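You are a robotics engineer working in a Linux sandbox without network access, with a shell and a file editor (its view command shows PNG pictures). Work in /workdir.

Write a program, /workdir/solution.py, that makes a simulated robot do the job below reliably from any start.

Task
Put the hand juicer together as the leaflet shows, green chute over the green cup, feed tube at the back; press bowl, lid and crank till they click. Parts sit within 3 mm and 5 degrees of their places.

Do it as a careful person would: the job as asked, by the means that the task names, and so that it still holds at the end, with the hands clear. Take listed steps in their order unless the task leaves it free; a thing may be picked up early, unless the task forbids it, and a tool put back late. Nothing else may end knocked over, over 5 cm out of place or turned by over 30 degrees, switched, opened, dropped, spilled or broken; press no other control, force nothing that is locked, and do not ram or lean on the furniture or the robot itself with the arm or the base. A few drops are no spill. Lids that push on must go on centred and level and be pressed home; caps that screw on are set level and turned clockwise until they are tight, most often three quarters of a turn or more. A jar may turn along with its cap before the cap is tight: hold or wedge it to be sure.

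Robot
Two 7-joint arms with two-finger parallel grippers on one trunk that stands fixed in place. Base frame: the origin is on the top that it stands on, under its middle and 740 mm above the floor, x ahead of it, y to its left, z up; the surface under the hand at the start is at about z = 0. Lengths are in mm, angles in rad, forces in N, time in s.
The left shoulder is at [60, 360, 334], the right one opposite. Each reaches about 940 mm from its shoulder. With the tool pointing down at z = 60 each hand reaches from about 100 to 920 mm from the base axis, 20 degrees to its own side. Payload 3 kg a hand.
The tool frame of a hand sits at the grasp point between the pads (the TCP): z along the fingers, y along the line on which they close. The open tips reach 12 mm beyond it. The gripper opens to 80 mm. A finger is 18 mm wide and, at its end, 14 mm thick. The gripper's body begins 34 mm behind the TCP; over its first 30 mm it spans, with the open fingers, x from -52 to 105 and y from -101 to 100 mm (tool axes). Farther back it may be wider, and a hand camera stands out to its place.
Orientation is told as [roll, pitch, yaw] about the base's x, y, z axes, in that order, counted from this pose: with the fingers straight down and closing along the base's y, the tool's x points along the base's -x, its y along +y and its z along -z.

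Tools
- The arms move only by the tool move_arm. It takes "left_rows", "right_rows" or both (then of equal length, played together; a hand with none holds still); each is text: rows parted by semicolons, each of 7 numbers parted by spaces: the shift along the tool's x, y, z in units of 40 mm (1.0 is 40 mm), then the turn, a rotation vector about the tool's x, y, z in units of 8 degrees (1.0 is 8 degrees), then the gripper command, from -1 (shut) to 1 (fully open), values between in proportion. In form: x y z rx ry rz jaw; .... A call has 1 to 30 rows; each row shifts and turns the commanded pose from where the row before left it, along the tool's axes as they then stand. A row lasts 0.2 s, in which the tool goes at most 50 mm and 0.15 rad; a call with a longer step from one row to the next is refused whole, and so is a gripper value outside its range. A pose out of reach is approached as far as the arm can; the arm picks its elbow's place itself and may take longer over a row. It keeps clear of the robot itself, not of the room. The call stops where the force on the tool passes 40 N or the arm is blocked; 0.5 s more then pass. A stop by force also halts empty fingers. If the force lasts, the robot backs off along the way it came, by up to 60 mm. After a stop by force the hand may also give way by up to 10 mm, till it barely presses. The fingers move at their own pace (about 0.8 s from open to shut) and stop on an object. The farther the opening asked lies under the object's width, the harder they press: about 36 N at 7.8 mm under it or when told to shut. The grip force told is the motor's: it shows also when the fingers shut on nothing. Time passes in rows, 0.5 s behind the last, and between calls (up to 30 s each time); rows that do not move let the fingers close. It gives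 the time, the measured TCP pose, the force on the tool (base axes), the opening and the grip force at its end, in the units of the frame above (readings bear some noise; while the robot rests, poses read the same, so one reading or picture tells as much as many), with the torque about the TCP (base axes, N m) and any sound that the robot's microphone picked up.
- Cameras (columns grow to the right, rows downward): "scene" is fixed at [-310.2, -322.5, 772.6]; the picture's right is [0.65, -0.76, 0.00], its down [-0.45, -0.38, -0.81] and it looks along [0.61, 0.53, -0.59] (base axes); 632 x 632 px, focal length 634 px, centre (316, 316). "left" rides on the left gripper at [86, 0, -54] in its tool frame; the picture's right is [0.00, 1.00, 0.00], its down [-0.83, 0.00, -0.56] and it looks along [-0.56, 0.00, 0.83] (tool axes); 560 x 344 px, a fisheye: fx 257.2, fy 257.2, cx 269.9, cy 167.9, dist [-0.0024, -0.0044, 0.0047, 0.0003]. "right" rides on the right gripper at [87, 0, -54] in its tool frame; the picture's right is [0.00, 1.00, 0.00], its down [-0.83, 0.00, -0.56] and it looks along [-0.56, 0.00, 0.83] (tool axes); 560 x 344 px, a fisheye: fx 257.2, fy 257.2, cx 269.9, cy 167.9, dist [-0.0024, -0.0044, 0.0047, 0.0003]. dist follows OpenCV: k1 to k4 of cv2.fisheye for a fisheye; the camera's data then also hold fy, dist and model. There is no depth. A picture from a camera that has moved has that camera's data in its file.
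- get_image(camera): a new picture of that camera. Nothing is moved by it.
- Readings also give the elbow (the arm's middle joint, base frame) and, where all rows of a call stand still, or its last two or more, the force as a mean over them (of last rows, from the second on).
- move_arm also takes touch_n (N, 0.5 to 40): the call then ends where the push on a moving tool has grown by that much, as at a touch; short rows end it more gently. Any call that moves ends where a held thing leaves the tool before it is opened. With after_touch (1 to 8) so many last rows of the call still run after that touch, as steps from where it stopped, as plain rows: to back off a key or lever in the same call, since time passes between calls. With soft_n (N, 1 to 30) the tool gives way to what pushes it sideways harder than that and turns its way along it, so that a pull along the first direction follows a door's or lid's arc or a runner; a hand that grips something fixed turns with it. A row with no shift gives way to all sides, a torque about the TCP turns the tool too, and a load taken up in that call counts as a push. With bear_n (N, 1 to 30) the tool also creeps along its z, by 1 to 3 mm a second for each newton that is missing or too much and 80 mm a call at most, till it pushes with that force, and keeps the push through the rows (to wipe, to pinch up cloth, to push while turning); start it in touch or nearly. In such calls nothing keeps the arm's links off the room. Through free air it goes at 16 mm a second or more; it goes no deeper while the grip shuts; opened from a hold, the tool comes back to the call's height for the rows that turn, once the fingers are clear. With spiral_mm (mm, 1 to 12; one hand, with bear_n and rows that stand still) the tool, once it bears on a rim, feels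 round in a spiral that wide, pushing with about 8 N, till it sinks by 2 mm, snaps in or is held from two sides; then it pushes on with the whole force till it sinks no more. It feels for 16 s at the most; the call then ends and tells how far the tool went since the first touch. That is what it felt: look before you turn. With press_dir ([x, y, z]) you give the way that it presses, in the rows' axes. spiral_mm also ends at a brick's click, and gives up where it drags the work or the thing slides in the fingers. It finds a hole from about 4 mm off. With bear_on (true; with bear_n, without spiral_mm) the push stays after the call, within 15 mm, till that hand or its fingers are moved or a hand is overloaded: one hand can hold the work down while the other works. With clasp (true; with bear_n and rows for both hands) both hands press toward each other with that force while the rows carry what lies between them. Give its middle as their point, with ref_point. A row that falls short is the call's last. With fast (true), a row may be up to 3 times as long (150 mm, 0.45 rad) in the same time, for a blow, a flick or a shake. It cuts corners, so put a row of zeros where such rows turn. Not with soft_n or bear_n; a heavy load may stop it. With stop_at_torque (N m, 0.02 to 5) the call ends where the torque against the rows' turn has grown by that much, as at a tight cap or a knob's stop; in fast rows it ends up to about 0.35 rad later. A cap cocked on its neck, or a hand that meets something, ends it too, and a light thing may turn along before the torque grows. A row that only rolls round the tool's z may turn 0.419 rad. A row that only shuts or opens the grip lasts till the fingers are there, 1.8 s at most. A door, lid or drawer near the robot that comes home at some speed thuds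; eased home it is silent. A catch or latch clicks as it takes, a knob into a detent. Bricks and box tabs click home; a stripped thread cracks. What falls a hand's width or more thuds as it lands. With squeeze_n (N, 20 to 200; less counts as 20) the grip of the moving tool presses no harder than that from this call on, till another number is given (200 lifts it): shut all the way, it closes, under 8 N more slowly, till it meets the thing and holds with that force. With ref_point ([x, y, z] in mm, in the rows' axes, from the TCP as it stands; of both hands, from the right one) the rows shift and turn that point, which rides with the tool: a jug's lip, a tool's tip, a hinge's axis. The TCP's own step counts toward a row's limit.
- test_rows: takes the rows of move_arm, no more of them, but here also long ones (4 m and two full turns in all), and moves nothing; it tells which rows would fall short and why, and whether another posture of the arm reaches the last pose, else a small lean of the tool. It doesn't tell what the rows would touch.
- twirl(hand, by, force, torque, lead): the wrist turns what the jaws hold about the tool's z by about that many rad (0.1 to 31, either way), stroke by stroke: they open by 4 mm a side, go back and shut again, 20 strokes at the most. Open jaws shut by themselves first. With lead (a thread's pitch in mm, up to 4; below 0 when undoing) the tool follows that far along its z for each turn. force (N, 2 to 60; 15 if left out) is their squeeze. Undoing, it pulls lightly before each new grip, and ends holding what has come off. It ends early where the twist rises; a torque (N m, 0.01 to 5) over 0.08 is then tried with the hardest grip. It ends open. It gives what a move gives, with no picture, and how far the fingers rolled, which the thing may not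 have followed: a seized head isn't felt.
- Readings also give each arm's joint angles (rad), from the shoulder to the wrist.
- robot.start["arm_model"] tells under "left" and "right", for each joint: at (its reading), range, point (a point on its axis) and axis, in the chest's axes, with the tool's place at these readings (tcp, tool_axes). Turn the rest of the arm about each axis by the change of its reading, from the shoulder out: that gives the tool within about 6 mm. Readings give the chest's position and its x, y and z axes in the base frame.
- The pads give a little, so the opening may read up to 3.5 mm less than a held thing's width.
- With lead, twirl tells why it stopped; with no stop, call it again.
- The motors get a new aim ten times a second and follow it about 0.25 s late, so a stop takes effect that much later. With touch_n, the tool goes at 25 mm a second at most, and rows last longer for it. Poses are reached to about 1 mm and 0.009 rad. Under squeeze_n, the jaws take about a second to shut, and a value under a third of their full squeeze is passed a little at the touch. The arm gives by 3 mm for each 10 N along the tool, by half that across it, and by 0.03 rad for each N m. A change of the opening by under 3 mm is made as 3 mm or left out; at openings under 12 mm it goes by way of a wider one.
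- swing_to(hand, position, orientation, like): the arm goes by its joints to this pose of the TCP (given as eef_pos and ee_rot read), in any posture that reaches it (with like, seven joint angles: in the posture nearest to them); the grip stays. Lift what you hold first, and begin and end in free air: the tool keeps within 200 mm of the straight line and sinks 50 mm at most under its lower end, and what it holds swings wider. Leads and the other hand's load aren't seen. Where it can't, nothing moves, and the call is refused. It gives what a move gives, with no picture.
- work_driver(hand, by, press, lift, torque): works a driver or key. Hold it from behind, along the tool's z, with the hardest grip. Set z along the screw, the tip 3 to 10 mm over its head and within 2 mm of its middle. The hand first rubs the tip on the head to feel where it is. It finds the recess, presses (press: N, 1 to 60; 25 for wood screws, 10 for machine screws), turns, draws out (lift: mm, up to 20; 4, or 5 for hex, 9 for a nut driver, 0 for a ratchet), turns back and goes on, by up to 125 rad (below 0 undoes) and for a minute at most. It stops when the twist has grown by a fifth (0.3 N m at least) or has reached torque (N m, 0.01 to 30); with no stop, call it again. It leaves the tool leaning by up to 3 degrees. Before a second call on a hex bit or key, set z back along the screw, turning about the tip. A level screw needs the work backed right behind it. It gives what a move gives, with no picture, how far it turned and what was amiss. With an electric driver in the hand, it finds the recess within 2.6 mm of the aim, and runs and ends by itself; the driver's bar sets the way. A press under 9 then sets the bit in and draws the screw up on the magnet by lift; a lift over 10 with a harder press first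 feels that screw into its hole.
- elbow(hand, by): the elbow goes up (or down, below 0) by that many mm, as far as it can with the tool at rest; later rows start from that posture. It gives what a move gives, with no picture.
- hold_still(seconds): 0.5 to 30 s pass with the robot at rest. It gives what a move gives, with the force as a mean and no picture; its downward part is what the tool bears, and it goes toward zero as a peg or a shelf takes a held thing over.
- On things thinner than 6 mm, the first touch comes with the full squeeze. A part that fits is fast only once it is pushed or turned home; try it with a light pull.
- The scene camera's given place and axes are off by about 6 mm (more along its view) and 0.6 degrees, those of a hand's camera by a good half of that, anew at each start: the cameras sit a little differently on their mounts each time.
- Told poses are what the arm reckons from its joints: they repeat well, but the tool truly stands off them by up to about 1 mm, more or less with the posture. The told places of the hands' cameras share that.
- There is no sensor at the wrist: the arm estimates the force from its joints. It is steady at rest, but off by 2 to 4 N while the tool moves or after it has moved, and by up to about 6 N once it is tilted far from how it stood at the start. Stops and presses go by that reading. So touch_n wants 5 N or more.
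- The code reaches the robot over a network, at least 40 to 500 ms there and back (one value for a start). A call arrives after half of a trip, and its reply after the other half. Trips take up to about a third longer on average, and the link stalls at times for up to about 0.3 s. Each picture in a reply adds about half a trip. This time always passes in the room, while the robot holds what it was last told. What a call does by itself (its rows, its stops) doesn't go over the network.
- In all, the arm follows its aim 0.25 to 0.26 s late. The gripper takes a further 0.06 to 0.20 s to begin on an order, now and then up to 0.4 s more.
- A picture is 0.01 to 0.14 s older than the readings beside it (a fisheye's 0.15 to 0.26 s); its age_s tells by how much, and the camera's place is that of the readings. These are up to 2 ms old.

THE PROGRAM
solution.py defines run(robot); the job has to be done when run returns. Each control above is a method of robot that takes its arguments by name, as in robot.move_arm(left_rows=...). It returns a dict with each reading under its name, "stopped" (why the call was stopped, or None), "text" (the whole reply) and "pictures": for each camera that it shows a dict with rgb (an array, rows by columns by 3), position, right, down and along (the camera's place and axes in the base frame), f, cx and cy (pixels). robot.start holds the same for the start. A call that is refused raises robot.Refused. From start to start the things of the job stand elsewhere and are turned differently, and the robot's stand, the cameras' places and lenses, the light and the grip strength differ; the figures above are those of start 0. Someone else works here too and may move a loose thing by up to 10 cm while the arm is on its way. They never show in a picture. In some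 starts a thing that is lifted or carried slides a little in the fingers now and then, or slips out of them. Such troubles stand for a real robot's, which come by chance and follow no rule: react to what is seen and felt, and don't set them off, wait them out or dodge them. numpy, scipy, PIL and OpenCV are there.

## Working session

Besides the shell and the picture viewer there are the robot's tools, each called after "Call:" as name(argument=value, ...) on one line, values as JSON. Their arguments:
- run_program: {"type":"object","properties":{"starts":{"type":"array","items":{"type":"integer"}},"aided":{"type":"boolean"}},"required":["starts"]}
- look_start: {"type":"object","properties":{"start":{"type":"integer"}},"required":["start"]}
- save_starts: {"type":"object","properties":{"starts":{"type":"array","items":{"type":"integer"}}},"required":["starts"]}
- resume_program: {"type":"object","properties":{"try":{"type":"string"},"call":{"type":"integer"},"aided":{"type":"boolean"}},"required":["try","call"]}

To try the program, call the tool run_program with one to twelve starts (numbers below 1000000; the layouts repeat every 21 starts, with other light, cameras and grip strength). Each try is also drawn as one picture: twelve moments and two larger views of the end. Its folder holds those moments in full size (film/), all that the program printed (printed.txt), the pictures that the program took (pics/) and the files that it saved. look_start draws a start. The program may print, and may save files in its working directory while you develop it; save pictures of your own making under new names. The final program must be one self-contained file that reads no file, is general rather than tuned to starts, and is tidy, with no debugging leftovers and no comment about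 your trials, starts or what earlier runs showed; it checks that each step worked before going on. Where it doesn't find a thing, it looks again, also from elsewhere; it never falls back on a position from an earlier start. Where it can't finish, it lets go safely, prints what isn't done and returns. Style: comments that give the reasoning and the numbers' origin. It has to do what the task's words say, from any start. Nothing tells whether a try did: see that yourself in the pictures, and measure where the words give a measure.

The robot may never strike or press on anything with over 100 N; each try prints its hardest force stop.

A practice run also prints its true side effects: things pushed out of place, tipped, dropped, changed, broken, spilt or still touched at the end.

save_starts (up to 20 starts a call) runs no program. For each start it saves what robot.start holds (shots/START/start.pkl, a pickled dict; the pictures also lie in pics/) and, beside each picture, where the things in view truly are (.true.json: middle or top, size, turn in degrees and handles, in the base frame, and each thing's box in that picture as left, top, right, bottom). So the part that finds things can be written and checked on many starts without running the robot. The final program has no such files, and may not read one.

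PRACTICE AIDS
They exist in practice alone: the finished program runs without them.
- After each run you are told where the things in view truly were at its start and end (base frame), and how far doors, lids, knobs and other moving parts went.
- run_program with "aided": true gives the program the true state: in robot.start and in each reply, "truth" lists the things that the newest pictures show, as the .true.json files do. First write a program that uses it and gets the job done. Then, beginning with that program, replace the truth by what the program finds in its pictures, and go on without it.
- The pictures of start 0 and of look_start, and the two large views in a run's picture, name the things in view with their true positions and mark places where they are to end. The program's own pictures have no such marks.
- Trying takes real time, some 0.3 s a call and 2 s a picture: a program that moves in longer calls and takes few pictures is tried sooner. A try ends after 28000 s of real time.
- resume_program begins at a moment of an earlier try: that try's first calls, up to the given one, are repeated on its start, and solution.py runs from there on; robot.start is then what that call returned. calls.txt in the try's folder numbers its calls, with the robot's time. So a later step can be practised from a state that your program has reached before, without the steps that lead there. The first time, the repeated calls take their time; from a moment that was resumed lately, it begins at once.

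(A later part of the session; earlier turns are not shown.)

```bash
cd /workdir && cat src/a_head.py src/b_shapes.py src/c_models.py
```

```text
"""Puts the hand juicer together in the leaflet's order.

Every part is a small model of tubes and boxes. The models' edges are fitted to the hand cameras'
pictures, which gives the parts' poses on the table, in the fingers and on the juicer, and corrects
the cameras' mounts. Each part is then taken with a grasp that is clear of its surroundings at both
ends, lowered by feel, and checked in a picture before the next one is fetched.

Lengths are in mm, angles in rad, forces in N. A pose is a 4 x 4 matrix.
"""
import contextlib
import copy
import itertools
from functools import cache, cached_property

import cv2
import numpy as np
from scipy import ndimage
from scipy.spatial.transform import Rotation

UP = np.array([0.0, 0.0, 1.0])
HANDS = ("left", "right")


# ---------------------------------------------------------------------------------------------
# Poses

def pose(place=(0, 0, 0), turn=(0, 0, 0)):
    """A pose from a place and a rotation vector."""
    result = np.eye(4)
    result[:3, :3] = cv2.Rodrigues(np.array(turn, float))[0]
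    result[:3, 3] = place
    return result


def yawed(angle, place=(0, 0, 0)):
    return pose(place, (0, 0, angle))


def inverse(frame):
    return np.linalg.inv(frame)


def apply(frame, points):
    """Points given in a frame (or in each of many frames), told in that frame's parent."""
    turned = np.asarray(points, float) @ np.swapaxes(frame[..., :3, :3], -1, -2)
    return turned + (frame[:3, 3] if frame.ndim == 2 else frame[..., None, :3, 3])


def shifted(frame, by):
    """The same pose moved along the base's axes."""
    result = frame.copy()
    result[..., :3, 3] += by
    return result


def rotvec(frame):
    return Rotation.from_matrix(frame[..., :3, :3]).as_rotvec()


def yaw_of(frame):
    return np.arctan2(frame[1, 0] - frame[0, 1], frame[0, 0] + frame[1, 1])


def tilt_of(frame):
    return np.arccos(np.clip(frame[..., 2, 2], -1, 1))


def wrap(angle):
    return (angle + np.pi) % (2 * np.pi) - np.pi


def length(vectors):
    return np.sqrt(np.einsum("...i,...i", vectors, vectors))


def unit(vectors):
    return vectors / (length(vectors)[..., None] + 1e-9)


def heading(angle):
    return np.stack([np.cos(angle), np.sin(angle), np.zeros_like(angle, float)], -1)


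def spread(low, high, step):
    """Evenly spaced values from low to high, no farther apart than step."""
    return np.linspace(low, high, int(np.ceil(abs(high - low) / step)) + 1)


def lattice(*axes):
    return np.stack(np.meshgrid(*axes, indexing="ij"), -1).reshape(-1, len(axes))


# The tool with its fingers straight down, closing along the base's y.
FINGERS_DOWN = pose(turn=(0, np.pi, 0))


def tool_at(place, yaw, pitch=0.0):
    """A tool pose. Its camera is behind it, seen along yaw, and a positive pitch lifts the camera."""
    return yawed(yaw, place) @ pose(turn=(0, pitch, 0)) @ FINGERS_DOWN


# ---------------------------------------------------------------------------------------------
# Shapes

# Edges are sampled this far apart: about 4 px at the nearest that the hand cameras get.
EDGE_STEP = 1.6
# Solids are shrunk by this much when sight lines are tested, so that they don't hide their own edges.
SKIN = 0.25
# So many edge points are enough to pick a shape out of a picture.
SKETCH_POINTS = 90


def slab(start, way, low, high):
    """The stretch of the lines start + t * way, t in 0..1, that lies between low and high."""
    way = np.where(np.abs(way) < 1e-9, 1e-9, way)
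    first, second = (low - start) / way, (high - start) / way
    return np.maximum(np.minimum(first, second), 0), np.minimum(np.maximum(first, second), 1)


class Tube:
    """A cylinder or cone about its frame's z, hollow if bore (the inner radius) is given."""

    def __init__(self, colour, radius, foot, top, bore=0.0, top_radius=None, frame=None):
        self.colour, self.foot, self.top, self.bore = colour, foot, top, bore
        self.radii = np.array([radius, top_radius or radius], float)
        self.frame = np.eye(4) if frame is None else frame

    def circles(self):
        """(radius, height, side of the wall, side of the end face) of each circular edge."""
        outer = [(self.radii[0], self.foot, 1, -1), (self.radii[1], self.top, 1, 1)]
        inner = [(self.bore, self.foot, -1, -1), (self.bore, self.top, -1, 1)]
        return outer + (inner if self.bore else [])

    def edges(self):
        """Points, tangents and the normals of the two faces that meet there."""
        for radius, height, wall, end in self.circles():
            out = heading(spread(0, 2 * np.pi, min(EDGE_STEP / radius, 0.4))[1:])
            yield radius * out + height * UP, np.cross(UP, out), wall * out, end * UP + 0 * out

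    def flanks(self, eye):
        """Points and tangents of the two lines along which the wall turns away from the eye."""
        heights = spread(self.foot, self.top, EDGE_STEP)[1:-1]
        slope = (self.radii[1] - self.radii[0]) / (self.top - self.foot)
        share = (self.radii[0] + slope * (eye[2] - self.foot)) / (np.hypot(eye[0], eye[1]) + 1e-9)
        if abs(share) < 1:
            radii = self.radii[0] + slope * (heights - self.foot)
            for side in (-1, 1):
                out = heading(np.arctan2(eye[1], eye[0]) + side * np.arccos(share))
                points = radii[:, None] * out + heights[:, None] * UP
                yield points, unit(UP + slope * out) + 0 * points

    def spine(self):
        """Points along the axis, each twice: with the radius there, and with its negative."""
        heights = spread(self.foot, self.top, EDGE_STEP)[1:-1]
        radii = np.interp(heights, (self.foot, self.top), self.radii)
        return [(*apply(self.frame, height * UP), *self.frame[:3, 2], side * radius)
                for side in (-1, 1) for height, radius in zip(heights, radii)]

    def blocks(self, points, eye, skin):
        """Which of the sight lines from the points to the eye pass through this solid."""
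        way = eye - points
        enter, leave = slab(points[:, 2], way[:, 2], self.foot + skin, self.top - skin)
        flat, along = points[:, :2], way[:, :2]
        nearest = np.clip(-(flat * along).sum(1) / ((along ** 2).sum(1) + 1e-9), enter, leave)
        steps = np.stack([enter, nearest, leave])
        radii = length(flat + steps[..., None] * along)
        walls = np.interp(points[:, 2] + steps * way[:, 2], (self.foot, self.top), self.radii)
        return (enter < leave) & (radii < walls - skin).any(0) & (radii.max(0) > self.bore + skin * np.sign(self.bore))

    def surface(self, step):
        """Points and normals on the wall and the end faces."""
        rings = [(np.interp(z, (self.foot, self.top), self.radii), z, 1, 0)
                 for z in spread(self.foot, self.top, step / 2)[1::2]]
        for radius, height, end in ((self.radii[0], self.foot, -1), (self.radii[1], self.top, 1)):
            rings += [(r, height, 0, end) for r in spread(self.bore, radius, step / 2)[1::2]]
        for radius, height, wall, end in rings:
            out = heading(spread(0, 2 * np.pi, min(step / radius, 1.0))[1:])
            yield radius * out + height * UP, wall * out + end * UP


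class Box:
    def __init__(self, colour, xs, ys, zs, frame=None):
        self.colour = colour
        self.limits = np.array([xs, ys, zs], float)
        self.frame = np.eye(4) if frame is None else frame

    def edges(self):
        axes = np.eye(3)
        for along, sides in itertools.product(range(3), itertools.product((0, 1), repeat=2)):
            others = [(along + 1) % 3, (along + 2) % 3]
            points = spread(*self.limits[along], EDGE_STEP)[1:-1, None] * axes[along]
            points[:, others] = self.limits[others, sides]
            normals = [(2 * side - 1) * axes[other] + 0 * points for other, side in zip(others, sides)]
            yield points, axes[along] + 0 * points, *normals

    def flanks(self, eye):
        return ()

    def spine(self):
        return ()

    def blocks(self, points, eye, skin):
        enter, leave = slab(points, eye - points, self.limits[:, 0] + skin, self.limits[:, 1] - skin)
        return enter.max(1) < leave.min(1)

    def surface(self, step):
        for axis, side in itertools.product(range(3), (0, 1)):
            points = lattice(*[[limits[side]] if k == axis else spread(*limits, step / 2)[1::2]
                               for k, limits in enumerate(self.limits)])
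            yield points, (2 * side - 1) * np.eye(3)[axis] + 0 * points


class Shape:
    """A rigid thing made of solids."""

    def __init__(self, *solids):
        self.solids = solids
        self.inverses = [inverse(solid.frame) for solid in solids]
        self.sharp = [np.vstack(column) for column in zip(*map(self.open_edges, solids))]
        patches = [(apply(solid.frame, points), normals @ solid.frame[:3, :3].T, [solid.colour] * len(points))
                   for solid in solids for points, normals in solid.surface(6)]
        self.skin, self.normals, self.colours = (np.concatenate(column) for column in zip(*patches))
        self.points = np.vstack([self.skin, self.sharp[0][::3]])
        self.low, self.high = self.points.min(0), self.points.max(0)
        self.middle = (self.low + self.high) / 2
        self.reach = length(self.points - self.middle).max()
        spine = np.array([row for solid in solids for row in solid.spine()], np.float32).reshape(-1, 7)
        stride = (len(self.sharp[0]) + len(spine)) // SKETCH_POINTS + 1
        self.sparse = [np.float32(column[::stride]) for column in self.sharp]
        self.spine = spine[stride // 2::stride]
        # Each colour gets as many samples, however small its patch: the green chute tells the bowl best.
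        random, palette = np.random.default_rng(0), np.unique(self.colours)
        self.swatches = np.concatenate([random.choice(np.flatnonzero(self.colours == colour), 24) for colour in palette])

    def cloud(self, step):
        """Points all over the shape, no farther apart than step."""
        faces = [apply(solid.frame, points) for solid in self.solids for points, _ in solid.surface(step)]
        return np.vstack([*faces, self.sharp[0][::int(step / EDGE_STEP)]])

    def open_edges(self, solid):
        """A solid's edges, but for the seams where another one of its colour carries a face on."""
        points, *vectors = (np.vstack(column) for column in zip(*solid.edges()))
        points = apply(solid.frame, points)
        tangents, first, second = (vector @ solid.frame[:3, :3].T for vector in vectors)

        def buried(offset):
            places = points + 0.3 * offset
            return np.any([other.blocks(apply(into, places), apply(into, places + 0.001), 0)
                           for other, into in zip(self.solids, self.inverses) if other.colour == solid.colour], 0)

        seam = (buried(first - 0.35 * second) | buried(second - 0.35 * first)) & ~buried(first + second)
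        return [column[~seam] for column in (points, tangents, first, second)]

    def hides(self, points, eye, skin=SKIN):
        """Which points (in this shape's frame) it hides from the eye. Clear plastic hides too, since
        it bends what is seen through it."""
        hidden = np.zeros(len(points), bool)
        for solid, into in zip(self.solids, self.inverses):
            hidden |= solid.blocks(apply(into, points), apply(into, eye), skin)
        return hidden

    def outline(self, eye):
        """Points and tangents of the edges that show from the eye, and which lie against the background."""
        points, tangents, first, second = self.sharp
        sight = eye - points
        facing = ((first * sight).sum(1) > 0).astype(int) + ((second * sight).sum(1) > 0)
        pieces = [(points[facing > 0], tangents[facing > 0], facing[facing > 0] == 1)]
        for solid, into in zip(self.solids, self.inverses):
            for line, along in solid.flanks(apply(into, eye)):
                pieces.append((apply(solid.frame, line), along @ solid.frame[:3, :3].T, np.ones(len(line), bool)))
        points, tangents, against = (np.concatenate(column) for column in zip(*pieces))
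        shows = ~self.hides(points, eye)
        return points[shows], tangents[shows], against[shows]

    def sketch(self, eyes):
        """A thinned outline from each of many eyes, blind to what hides what: points, tangents, weights."""
        points, tangents, first, second = self.sparse
        facing = sum((eyes @ normals.T > (normals * points).sum(1)).astype(int) for normals in (first, second))
        centres, axes, radii = self.spine[:, :3], self.spine[:, 3:6], self.spine[:, 6:]
        sideways = np.cross(axes, unit(eyes[:, None] - centres))
        return (np.hstack([np.broadcast_to(points, (len(eyes), *points.shape)), centres + radii * unit(sideways)]),
                np.vstack([tangents, axes]), np.hstack([np.float32([0, 1, 0.6])[facing], length(sideways)]))


def joined(members):
    """One shape of many, each given with its pose."""
    solids = []
    for shape, frame in members:
        for solid in map(copy.copy, shape.solids):
            solid.frame = frame @ solid.frame
            solids.append(solid)
    return Shape(*solids)


class Wire:
    """Broken lines that always show as edges."""

    def __init__(self, *lines):
        stretches = [(start, end - start) for line in np.array(lines) for start, end in zip(line, line[1:])]
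        shares = np.linspace(0.1, 0.9, 12)[:, None]
        self.points = np.vstack([start + shares * way for start, way in stretches])
        self.tangents = np.vstack([unit(way) + 0 * shares for _, way in stretches])

    def outline(self, eye):
        return self.points, self.tangents, np.ones(len(self.points), bool)


# ---------------------------------------------------------------------------------------------
# The juicer

# All sizes are measured on the parts. Each frame lies at the middle of the part's foot, and on the
# finished juicer all are turned like the stand's: x toward PULP, y toward the back.
CUP_REACH = 86.0
TUBE_OFFSET = 27.3
KNOB_REACH = 76.5


def cup(colour):
    return Shape(Tube(colour, 24.2, 0, 51.8, bore=24.0, top_radius=27.1), Tube(colour, 24.4, 0, 3))


COLUMN = [Tube("cream", 40.2, 12, 79.7, top_radius=36.1), Tube("cream", 36.1, 79.7, 82, top_radius=34.7),
          Tube("steel", 11, 82, 96.2), Tube("steel", 11, 96.2, 98, top_radius=9.5),
          Tube("steel", 5, 98, 114.7), Tube("steel", 5, 114.7, 116, top_radius=3.5)]
PLATE = [Box("cream", (-97.7, 97.7), (-52, 52), (0, 12)), Box("cream", (-125, 125), (-24.7, 24.7), (0, 12)),
         *[Tube("cream", 27.3, 0, 12, frame=pose((x, y, 0))) for x in (-97.7, 97.7) for y in (-24.7, 24.7)],
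         Tube("green", 31, 12, 12.5, bore=25.5, frame=pose((CUP_REACH, 0, 0))),
         Tube("steel", 31, 12, 12.5, bore=25.5, frame=pose((-CUP_REACH, 0, 0)))]
BOWL = [Tube("clear", 42, 0, 46.3, bore=39), Tube("clear", 40, 0, 3.7, bore=11.6)]
OUTLETS = [Box("green", (41.8, 73.9), (-13, 13), (1.5, 5.2)), Box("green", (41.8, 73.9), (10.2, 13), (1.5, 16.1)),
           Box("green", (41.8, 73.9), (-13, -10.2), (1.5, 16.1)),
           Tube("steel", 5.3, 42, 69.8, frame=pose((0, 0, 7.5), (0, -np.pi / 2, 0)))]
LID = [Tube("cream", 45.7, 0, 31.9, bore=42.5), Tube("cream", 43, 28, 31.9, bore=6.3)]
KNOB = [Tube("black", radius, foot, top, top_radius=top_radius, frame=pose((KNOB_REACH, 0, 0)))
        for radius, foot, top, top_radius in ((7.8, 29.2, 43, 11), (11, 43, 55.2, 11), (11, 55.2, 63, 7))]

SHAPES = {
    "stand": Shape(*PLATE, *COLUMN),
    "clear cup": cup("clear"),
    "green cup": cup("green"),
    "sieve": Shape(Tube("steel", 28.5, 10.2, 17.7, bore=19.7), Tube("steel", 21, 0, 10.2, bore=19.7),
                   Tube("steel", 20, 0, 4)),
    "ring": Shape(Tube("orange", 23.8, 0, 3.8, bore=11.6)),
    "bowl": Shape(*BOWL, *OUTLETS),
    # The cage's six thin bars are left out, so that its turn needn't be known.
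    "cage": Shape(Tube("green", 37.8, 0, 7.1, bore=34.1), Tube("green", 37.8, 40.7, 52, bore=34.1)),
    "strainer": Shape(Tube("black", 29, 51.8, 61.2, bore=25.5), Tube("mesh", 25.3, 0, 51.8, top_radius=27.5)),
    "auger": Shape(Tube("brown", 19.3, 0, 48.7, top_radius=19.5), Tube("steel", 6, 48.7, 74.3),
                   Tube("steel", 4, 74.3, 94.5)),
    "washer": Shape(Tube("white", 14, 0, 4.3, bore=6.6)),
    "lid": Shape(*LID, Tube("cream", 18.5, 31.9, 51.4, bore=15.4, frame=pose((0, TUBE_OFFSET, 0)))),
    "pusher": Shape(Tube("green", 18.3, 18, 30), Tube("green", 18.3, 30, 32.1, top_radius=16.5),
                    Tube("green", 14.4, 1.4, 18)),
    "crank": Shape(Tube("steel", 7.3, 0, 30.9), Box("steel", (0, 83.5), (-6, 6), (24, 29.2)), *KNOB),
}
# The things that aren't round, each with a round piece by which it is first spotted.
CORES = {"stand": Shape(*COLUMN), "bowl": Shape(*BOWL), "lid": Shape(*LID), "crank": Shape(*KNOB)}

# Middle and spread of each colour, as logarithms of brightness, red / green and blue / green.
TONES = {
    "black": ((3.8, 0.1, -0.17), (0.8, 0.2, 0.3)), "brown": ((4.0, 0.34, -0.43), (0.7, 0.18, 0.3)),
    "clear": ((4.95, 0.07, -0.2), (0.4, 0.13, 0.18)), "cream": ((5.25, 0.04, -0.12), (0.35, 0.1, 0.14)),
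    "green": ((4.3, -0.38, -0.7), (0.9, 0.27, 0.36)), "orange": ((4.75, 0.57, -0.84), (0.55, 0.24, 0.34)),
    "steel": ((4.9, 0.05, -0.12), (0.8, 0.15, 0.2)), "mesh": ((3.5, 0.17, -0.26), (0.9, 0.18, 0.25)),
    "white": ((5.3, -0.03, -0.02), (0.35, 0.1, 0.12)),
}

# Where the parts' feet end up in the stand's frame, in the leaflet's order.
SEATS = {
    "clear cup": (-CUP_REACH, 0, 12), "green cup": (CUP_REACH, 0, 12), "sieve": (-CUP_REACH, 0, 54),
    "ring": (0, 0, 82), "bowl": (0, 0, 86), "cage": (0, 0, 90), "strainer": (0, 0, 90), "auger": (0, 0, 98),
    "washer": (0, 0, 148), "lid": (0, 0, 126), "pusher": (0, TUBE_OFFSET, 160), "crank": (0, 0, 174),
}
# Till they are pressed, these rest so much higher.
PROUD = {"bowl": 1.3, "lid": 2.2, "crank": 1.7}
# These have no guide that centres them.
UNGUIDED = ("clear cup", "green cup", "sieve")
```

```bash
cd /workdir && cat src/d_view.py src/e_find.py
```

```text
def finger_boxes(width):
    """Both fingers at an opening, in the tool's frame: pad and tip, slanted shank, and root."""
    spans = [((0, 14), (-6, 12)), ((6, 21), (-20, -6)), ((4, 26), (-36, -20))]
    return [Box("hand", (-9, 9), sorted(side * (width / 2 + np.array(ys))), zs)
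            for side in (-1, 1) for ys, zs in spans]


# The corners of a black pad as its hand's camera sees them, counted from the pad's face.
PAD_CORNERS = [(-7.7, 0.3, -6.5), (-7.7, 7.75, -6.5), (9.9, 8.9, -5.8), (9.9, 8.85, 8.0), (9.9, 1.3, 8.0)]
# The gripper's body, which widens away from the fingers, the box on its back and the camera on its stalk.
BODY_BOXES = [Box("hand", (-20, 20), (-101, 101), (-55, -34)), Box("hand", (-31, 31), (-104, 104), (-105, -55)),
              Box("hand", (-54, -20), (-18, 18), (-88, -48)), Box("hand", (72, 106), (-14, 14), (-78, -42)),
              Box("hand", (25, 80), (-6, 6), (-90, -62))]


# ---------------------------------------------------------------------------------------------
# Pictures

# Brightness and two colour differences: clear plastic differs from the wood mostly in colour.
OPPONENT = np.array([[1 / 3, 1 / 3, 1 / 3], [0.7, -0.7, 0], [0.45, 0.45, -0.9]], np.float32)
# Beyond this many px from the middle the fisheye's picture fades to black.
LENS_RADIUS = 268
# The slope (share of the brightness per px) at which an edge counts half; the grain gives a third of it.
HALF_EDGE = 0.02


def sample(image, pixels):
    """Bilinear samples of an image at pixel places of any shape."""
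    flat = pixels.reshape(-1, 2).astype(np.float32)
    rows = np.resize(flat, (len(flat) // 1024 + 1, 1024, 2))
    values = cv2.remap(image, rows, None, cv2.INTER_LINEAR)
    return values.reshape(-1, *image.shape[2:])[:len(flat)].reshape(*pixels.shape[:-1], *image.shape[2:])


class Mount:
    """Where a hand's camera sits: as told, and the correction that its own pictures call for."""

    def __init__(self):
        self.readings = []
        self.fix = np.eye(4)

    def learn(self, tool, camera):
        self.readings.append(inverse(tool) @ camera)
        mean = np.mean(self.readings, 0)
        self.told = pose(mean[:3, 3], rotvec(mean))

    def calibrate(self, views):
        """Moves the camera till the finger pads lie where they show, in views with one opening.
        Returns whether the pads were found."""
        # The brightest of all pictures wipes out the room and leaves the black pads.
        merged = View({**views[0].picture, "rgb": np.max([view.rgb for view in views], 0)}, self, 0)
        merged.hand = []
        half = np.mean([view.width for view in views]) / 2
        pads = Wire(*[[(x, side * (half + y), z) for x, y, z in PAD_CORNERS] for side in (-1, 1)])
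        fit = Fit([merged], pads, np.eye(4), [3, 3, 4, 0.004, 0.004, 0.005], self.told @ self.fix, carried=True)
        if fit.score > 0.55:
            self.fix = inverse(self.told) @ inverse(fit.frame) @ self.told @ self.fix
        return fit.score > 0.55


class View:
    """One picture of a hand's camera, with the geometry to look things up in it."""

    def __init__(self, picture, mount, width):
        self.picture, self.rgb = picture, picture["rgb"]
        self.mount, self.width = mount, width
        axes = np.array([picture["right"], picture["down"], picture["along"]]).T
        self.told = pose(picture["position"], Rotation.from_matrix(axes).as_rotvec())
        self.focal, self.centre = float(picture["f"]), np.array([picture["cx"], picture["cy"]], np.float32)
        self.lens = [*map(float, picture["dist"][::-1]), 1.0]
        self.hand = finger_boxes(width) + BODY_BOXES[:2]
        # The shape and pose of what the hand holds, once they are known.
        self.load = []
        self.smooth = cv2.GaussianBlur(self.rgb.astype(np.float32), (0, 0), 0.7)

    @cached_property
    def slopes(self):
        """Slopes count relative to the brightness round about, so that edges in shadow count as much."""
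        level = cv2.GaussianBlur(self.smooth.mean(2), (0, 0), 5)[..., None] + 40
        return [np.gradient(self.smooth @ OPPONENT.T, axis=axis) / level for axis in (1, 0)]

    @cached_property
    def grain(self):
        """The edges' directions as doubled angles, so that those of a texture cancel out. They are
        blurred over about 2 mm on the table, half the step of a search."""
        by_x, by_y = self.slopes
        doubled = np.dstack([(by_y ** 2 - by_x ** 2).sum(2), -2 * (by_x * by_y).sum(2)])
        doubled /= (by_x ** 2 + by_y ** 2).sum(2, keepdims=True) + HALF_EDGE ** 2
        return cv2.GaussianBlur(doubled, (0, 0), 1.6 * self.focal / max(self.told[2, 3], 200))

    @cached_property
    def tones(self):
        # 8 is added since the grain would rule the colour of what is nearly black.
        red, green, blue = np.moveaxis(self.smooth + 8, 2, 0)
        return np.log(np.dstack([(red + green + blue) / 3, red / green, blue / green]))

    @property
    def camera(self):
        return self.told @ self.mount.fix

    @property
    def tool(self):
        """The tool's pose. The camera's told pose is free of the noise that the tool's reading bears."""
        return self.told @ inverse(self.mount.told)

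    def project(self, points):
        into = inverse(self.camera).astype(np.float32)
        local = np.asarray(points, np.float32) @ into[:3, :3].T + into[:3, 3]
        off_axis = np.hypot(local[..., 0], local[..., 1]) + 1e-6
        angle = np.arctan2(off_axis, local[..., 2])
        bent = self.focal * angle * np.polyval(np.float32(self.lens), angle * angle)
        return self.centre + local[..., :2] * (bent / off_axis)[..., None]

    def rays(self, pixels):
        offset = (pixels - self.centre) / self.focal
        angle = bent = length(offset)
        for _ in range(3):
            angle = bent / np.polyval(self.lens, angle * angle)
        local = np.concatenate([unit(offset) * np.sin(angle)[..., None], np.cos(angle)[..., None]], -1)
        return local @ self.camera[:3, :3].T

    def frames(self, pixels, border=3):
        """Which pixel places lie in the lit part of the picture."""
        size = np.array(self.rgb.shape[1::-1])
        inside = ((pixels > border) & (pixels < size - 1 - border)).all(-1)
        return inside & (length(pixels - size / 2) < LENS_RADIUS)

    def behind_hand(self, points, margin):
        into = inverse(self.tool)
        points, eye = apply(into, points), apply(into, self.camera[:3, 3])
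        return sum((box.blocks(points, eye, -margin) for box in self.hand), np.zeros(len(points))) > 0

    def shows(self, points, others=()):
        """Which points are in the picture and hidden neither by the hand nor by the other things."""
        shown = self.frames(self.project(points)) & ~self.behind_hand(points, 1.5)
        eye = self.camera[:3, 3]
        for shape, frame in [*others, *self.load]:
            if shown.any():
                into = inverse(frame)
                local, local_eye = apply(into, points[shown]), apply(into, eye)
                if length(np.cross(unit(local - local_eye), shape.middle - local_eye)).min() < shape.reach:
                    shown[shown] = ~shape.hides(local, local_eye)
        return shown


# ---------------------------------------------------------------------------------------------
# Fitting shapes to pictures

# A shape's edges err together (light, rounded corners), so this many samples count as one measurement.
SAMPLES_PER_MEASURE = 6


class Trace:
    """A shape's visible edges in one view, and how edge-like the picture is along each one's normal."""

    def __init__(self, view, shape, frame, reach, others=()):
        eye = view.camera[:3, 3]
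        points, tangents, against = shape.outline(apply(inverse(frame), eye))
        points, tangents = apply(frame, points), tangents @ frame[:3, :3].T
        self.whole = len(points)
        shown = view.shows(points, others)
        self.points, tangents, self.against = points[shown], tangents[shown], against[shown]
        self.pixels = view.project(self.points)
        along = view.project(self.points + tangents) - self.pixels
        self.weights = np.minimum(length(along) * EDGE_STEP / 3, 1) * np.where(self.against, 1, 0.6)
        along = unit(along)
        self.normals = along[:, ::-1] * (1, -1)
        # px along the normal for each mm that a point moves in space
        across = unit(np.cross(self.points - eye, tangents))
        self.levers = across * ((view.project(self.points + across) - self.pixels) * self.normals).sum(1)[:, None]
        self.offsets = spread(-reach, reach, 0.5)
        places = self.pixels[:, None] + self.offsets[:, None] * self.normals[:, None]
        by_x, by_y = (sample(slope, places) for slope in view.slopes)
        crossing, running = (length(by_x * way[:, None, :1] + by_y * way[:, None, 1:])
                             for way in (self.normals, along))
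        self.slope = crossing
        self.strength = crossing ** 2 / (crossing ** 2 + 4 * running ** 2 + HALF_EDGE ** 2)

    def peaks(self):
        """Where along the normals the edges lie (px, between samples), and how strong they are."""
        before, here, after = self.slope[:, :-2], self.slope[:, 1:-1], self.slope[:, 2:]
        is_peak = (here > before) & (here >= after)
        between = 0.25 * (after - before) / np.where(is_peak, 2 * here - before - after, 1)
        return self.offsets[1:-1] + between * is_peak, self.strength[:, 1:-1] * is_peak

    def ridges(self, blur):
        """The peaks as a profile again, each spread over about blur px."""
        places, strengths = self.peaks()
        best = np.zeros_like(self.slope)
        span = int(4 * blur) + 1
        padded_places, padded = (np.pad(a, ((0, 0), (span + 1, span + 1))) for a in (places, strengths))
        for start in range(2 * span + 1):
            window = slice(start, start + best.shape[1])
            bell = np.exp(-0.5 * ((padded_places[:, window] - self.offsets) / blur) ** 2)
            best = np.maximum(best, padded[:, window] * bell)
        return best

    def pull(self, moved, blur):
        """For edges moved by so many px: where the picture wants them, and how firmly (0 to 1)."""
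        places, strengths = self.peaks()
        votes = strengths * np.exp(-0.5 * ((places - moved[:, None]) / blur) ** 2)
        total = votes.sum(1) + 1e-9
        return (votes * places).sum(1) / total, total / (total + 0.25)

    def by_motion(self, frame):
        """px for each mm and rad that the thing moves along and about the axes of frame."""
        arms = np.cross(self.points - frame[:3, 3], self.levers)
        return np.hstack([self.levers @ frame[:3, :3], arms @ frame[:3, :3]])

    def support(self):
        return (self.weights * self.ridges(0.9)[:, len(self.offsets) // 2]).sum()


def settle(traces, jacobians, errors, sigmas, blurs):
    """The step of the unknowns that brings the traced edges onto the pictures' edges, and its
    covariance. errors tells how far the unknowns already are from what is expected of them."""
    step = np.zeros(len(sigmas))
    for blur in blurs:
        normal, right = np.diag(sigmas ** -2.0), -errors / sigmas ** 2
        for trace, jacobian in zip(traces, jacobians):
            wanted, firmness = trace.pull(jacobian @ step, blur)
            weighted = jacobian.T * (trace.weights * firmness / (SAMPLES_PER_MEASURE * 0.5 ** 2))
            normal += weighted @ jacobian
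            right += weighted @ wanted
        step = np.linalg.solve(normal, right)
    return step, np.linalg.inv(normal)


def moved_by(frame, axes, step):
    """frame after a step (shift and turn) along and about the given axes."""
    return axes @ pose(step[:3], step[3:]) @ inverse(axes) @ frame


class Fit:
    """The pose of a shape that suits some views best, near an expected pose.

    sigmas are the doubts about that pose along and about the given axes (by default its own).
    With carried, the poses are in the tool's frame. score is the share of the visible edges that the
    pictures bear out, and shown the share of the edges that the best view has sight of."""

    def __init__(self, views, shape, frame, sigmas, axes=None, others=(), carried=False):
        sigmas = np.array(sigmas, float)
        axes = frame if axes is None else axes
        bases = [view.tool if carried else np.eye(4) for view in views]

        def trace_all(step, reach):
            placed = moved_by(frame, axes, step)
            pivot = shifted(axes, axes[:3, :3] @ step[:3])
            traces = [Trace(view, shape, base @ placed, reach, others) for view, base in zip(views, bases)]
            return traces, [trace.by_motion(base @ pivot) for trace, base in zip(traces, bases)]

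        step = self.search(trace_all, sigmas)
        for blurs in ((1.5, 1.2, 1.0, 1.0), (1.0, 0.8, 0.7, 0.7)):
            more, self.covariance = settle(*trace_all(step, 4), step, sigmas, blurs)
            step = step + more
        traces = trace_all(step, 3)[0]
        self.step, self.frame = step, moved_by(frame, axes, step)
        self.shown = max(len(trace.points) / max(trace.whole, 1) for trace in traces)
        self.score = sum(trace.support() for trace in traces) / max(sum(trace.weights.sum() for trace in traces), 20)

    @staticmethod
    def search(trace_all, sigmas):
        """The best of many random steps, drawn ever closer round the best ones so far. Plain descent
        would catch on the wrong edge of a thin wall."""
        traces, jacobians = trace_all(np.zeros(6), 1)
        jacobian = np.vstack(jacobians)
        if not len(jacobian):
            return np.zeros(6)
        reach = np.clip(np.ceil(2.5 * np.percentile(length(jacobian * sigmas), 80)), 4, 40)
        traces = trace_all(np.zeros(6), reach)[0]
        weights = np.concatenate([trace.weights for trace in traces])
        some = slice(None, None, len(weights) // 400 + 1)
        ridges = np.vstack([trace.ridges(1.1) for trace in traces])[some] * weights[some, None]
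        ridges[:, [0, -1]] = 0
        random = np.random.default_rng(0)
        best = np.zeros((1, 6))
        for scale in (1.3, 0.5, 0.25, 0.12, 0.06):
            steps = np.vstack([best, random.choice(best, 1200) + random.normal(size=(1200, 6)) * sigmas * scale])
            columns = np.clip(np.rint(2 * (steps @ jacobian[some].T + reach)), 0, ridges.shape[1] - 1).astype(int)
            scores = ridges[np.arange(len(ridges)), columns].sum(1) / weights[some].sum()
            best = steps[np.argsort(0.002 * ((steps / sigmas) ** 2).sum(1) - scores)[:12]]
        return best[0]


# ---------------------------------------------------------------------------------------------
# Finding things

def average(views, shape, frames, judge):
    """For many poses of a shape: the mean of judge's verdicts over the views that show it, the near
    ones counting most. Where no view shows it well, the mean fades to nothing."""
    middles = apply(frames, [shape.middle])[:, 0]
    totals, weights = np.zeros(len(frames)), np.full(len(frames), 0.15)
    for view in views:
        eye = view.camera[:3, 3]
        nearness = np.minimum(400 / length(middles - eye), 1) ** 3
        shown = np.flatnonzero((nearness > 0.25) & view.frames(view.project(middles), 10))
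        shown = shown[~view.behind_hand(middles[shown], 2)]
        for batch in np.array_split(shown, len(shown) // 2000 + 1):
            if len(batch):
                turns, places = np.float32(frames[batch, :3, :3]), np.float32(frames[batch, None, :3, 3])
                eyes = np.float32((eye - places) @ turns)[:, 0]
                totals[batch] += nearness[batch] * judge(view, shape, turns.transpose(0, 2, 1), places, eyes)
        weights[shown] += nearness[shown]
    return totals / weights


def by_colour(view, shape, turns, places, eyes):
    """The share of the shape's near side that has its colour in the picture."""
    points, normals = np.float32(shape.skin[shape.swatches]), np.float32(shape.normals[shape.swatches])
    middle, width = np.float32([TONES[colour] for colour in shape.colours[shape.swatches]]).transpose(1, 0, 2)
    tones = sample(view.tones, view.project(points @ turns + places))
    facing = np.maximum(unit(eyes) @ normals.T, 0) + 0.01
    return (facing * np.exp(-0.25 * length((tones - middle) / width) ** 2)).sum(1) / facing.sum(1)


def by_edges(view, shape, turns, places, eyes):
    """How well the picture's edges run along the shape's outline."""
    points, tangents, weights = shape.sketch(eyes)
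    points = points @ turns + places
    pixels = view.project(points)
    x, y = np.moveaxis(view.project(points + tangents @ turns) - pixels, 2, 0)
    grain = sample(view.grain, pixels)
    along = (grain[..., 0] * (x * x - y * y) + grain[..., 1] * 2 * x * y) / (x * x + y * y + 1e-6)
    return (weights * along).sum(1) / weights.sum(1)


def likeness(views, shape, frames):
    return average(views, shape, frames, by_edges) * average(views, shape, frames, by_colour)


def distinct(frames, scores, point, count, apart):
    """The best poses among many, such that a given point of theirs lies well apart."""
    places = apply(frames, [point])[:, 0]
    order, chosen = np.argsort(-scores), []
    while len(order) and len(chosen) < count:
        chosen.append(order[0])
        order = order[length(places[order] - places[order[0]]) > apart]
    return frames[chosen]


def about(point, turns):
    """Many turns (rotation vectors) about a point."""
    frames = np.tile(np.eye(4), (len(turns), 1, 1))
    frames[:, :3, :3] = Rotation.from_rotvec(turns).as_matrix()
    frames[:, :3, 3] = point - frames[:, :3, :3] @ point
    return frames


def rests(name):
    """The ways in which a thing may rest at the origin, but for turns about its own (or its core's) axis."""
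    if name == "crank":
        # Upright on its peg, or lying with its knob on the table or on the draining board.
        knob = pose(-CORES[name].middle)
        lying = [yawed(yaw, height * UP) @ pose(turn=(np.pi / 2, 0, 0)) @ knob
                 for yaw in spread(0, 2 * np.pi, 0.53)[1:] for height in (11, 23)]
        return np.array([shifted(knob, 58 * UP), *lying])
    # The ring and the washer lie on pads of the draining board, which are 18 mm high.
    return np.array([pose(height * UP) for height in ((18, 0) if name in ("ring", "washer") else (0,))])


def flat_crank(place, yaw, side):
    """The crank lying on one side (1 or -1) with its middle over a place on the table."""
    # Its knob is 3.7 mm stouter than its hub, which slopes the arm by 0.048 rad.
    frame = yawed(yaw, 7.3 * UP) @ pose(turn=(0, -0.048, 0)) @ pose(turn=(side * np.pi / 2, 0, 0))
    return shifted(frame, (place - apply(frame, SHAPES["crank"].middle)) * (1, 1, 0))


def restings(name, place):
    """Poses in which a thing may be put down at a place."""
    yaws = spread(0, 2 * np.pi, np.pi / 4)[1:] if name in CORES else [0]
    if name == "crank":
        return [flat_crank(place, yaw, side) for yaw in yaws for side in (1, -1)]
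    return [yawed(yaw, place) for yaw in yaws]


def candidates(views, name, places):
    """The likeliest poses of a thing that rests at one of the places."""
    shape, core, ways = SHAPES[name], CORES.get(name, SHAPES[name]), rests(name)
    # The colour is cheap to judge and little changed by a turn, so it thins out the places first.
    by_height = {round(apply(way, core.middle)[2]): way for way in ways}.values()
    colours = np.max([average(views, core, shifted(np.tile(way, (len(places), 1, 1)), places), by_colour)
                      for way in by_height], 0)
    places = places[np.argsort(-colours)[:min((colours > 0.3).sum(), 40000 // len(ways))]]
    frames = shifted(np.tile(ways, (len(places), 1, 1, 1)), places[:, None]).reshape(-1, 4, 4)
    seeds = distinct(frames, likeness(views, core, frames), core.middle, 6, 15) if len(frames) else []
    if core is shape:
        return seeds
    spins = about(core.middle, spread(0, 2 * np.pi, 0.07)[1:, None] * UP)
    doubts = [2, 2, 3, 0.12, 0.12, 0.12] if name == "crank" else [1.5, 1.5, 0, 0, 0, 0.04]
    random, found = np.random.default_rng(0), []
    for seed in seeds:
        frames = shifted((ways[:, None] @ spins).reshape(-1, 4, 4), apply(seed, core.middle) * (1, 1, 0))
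        for scale in (1, 1, 0.6, 0.3, 0):
            frames = frames[apply(frames, shape.points[::8])[..., 2].min(1) > -6]
            scores = likeness(views, shape, frames)
            frames = frames[np.argsort(-scores)[:40]]
            if scale:
                steps = random.normal(size=(600, 6)) * doubts * scale
                more = shifted(random.choice(frames, 600) @ about(core.middle, steps[:, 3:]), steps[:, :3])
                frames = np.vstack([frames, more])
        found.append(frames[0])
    return found


def showing(views, shape, frame, count):
    """The nearest views among those that show a thing."""
    middle = apply(frame, [shape.middle])
    views = [view for view in views if view.shows(middle)[0]]
    return sorted(views, key=lambda view: length(view.camera[:3, 3] - middle[0]))[:count]


def sighting(views, name, frame, doubt=2.0, others=()):
    """A resting thing fitted near a pose (doubt: how near, in mm), with merit telling how surely it is that."""
    shape = SHAPES[name]
    # Only the crank rests askew. A round thing's turn can't be told.
    tilt = 0.06 if name == "crank" else 0.004
    turn = 0.05 if name in CORES else 1e-4
    rise = 2.5 if name in ("ring", "washer", "crank") else 0.7
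    axes = pose(apply(frame, shape.middle))
    fit = Fit(views, shape, frame, [doubt, doubt, rise, tilt, tilt, turn], axes, others)
    if name == "crank" and abs(fit.frame[2, 1]) > 0.95:
        # A picture from above hardly shows the arm's slope, but on the bare table that is known.
        middle = apply(fit.frame, shape.middle)
        frame = flat_crank(middle, np.arctan2(fit.frame[1, 0], fit.frame[0, 0]), np.sign(fit.frame[2, 1]))
        flat = Fit(views, shape, frame, [2, 2, 0.7, 0.004, 0.004, 0.02], pose(middle), others)
        fit = flat if flat.score > fit.score - 0.05 else fit
    # A few edges of a thing that is mostly hidden fit almost anywhere.
    fit.merit = fit.score * min(fit.shown / 0.7, 1) * average(views, shape, fit.frame[None], by_colour)[0]
    return fit
```

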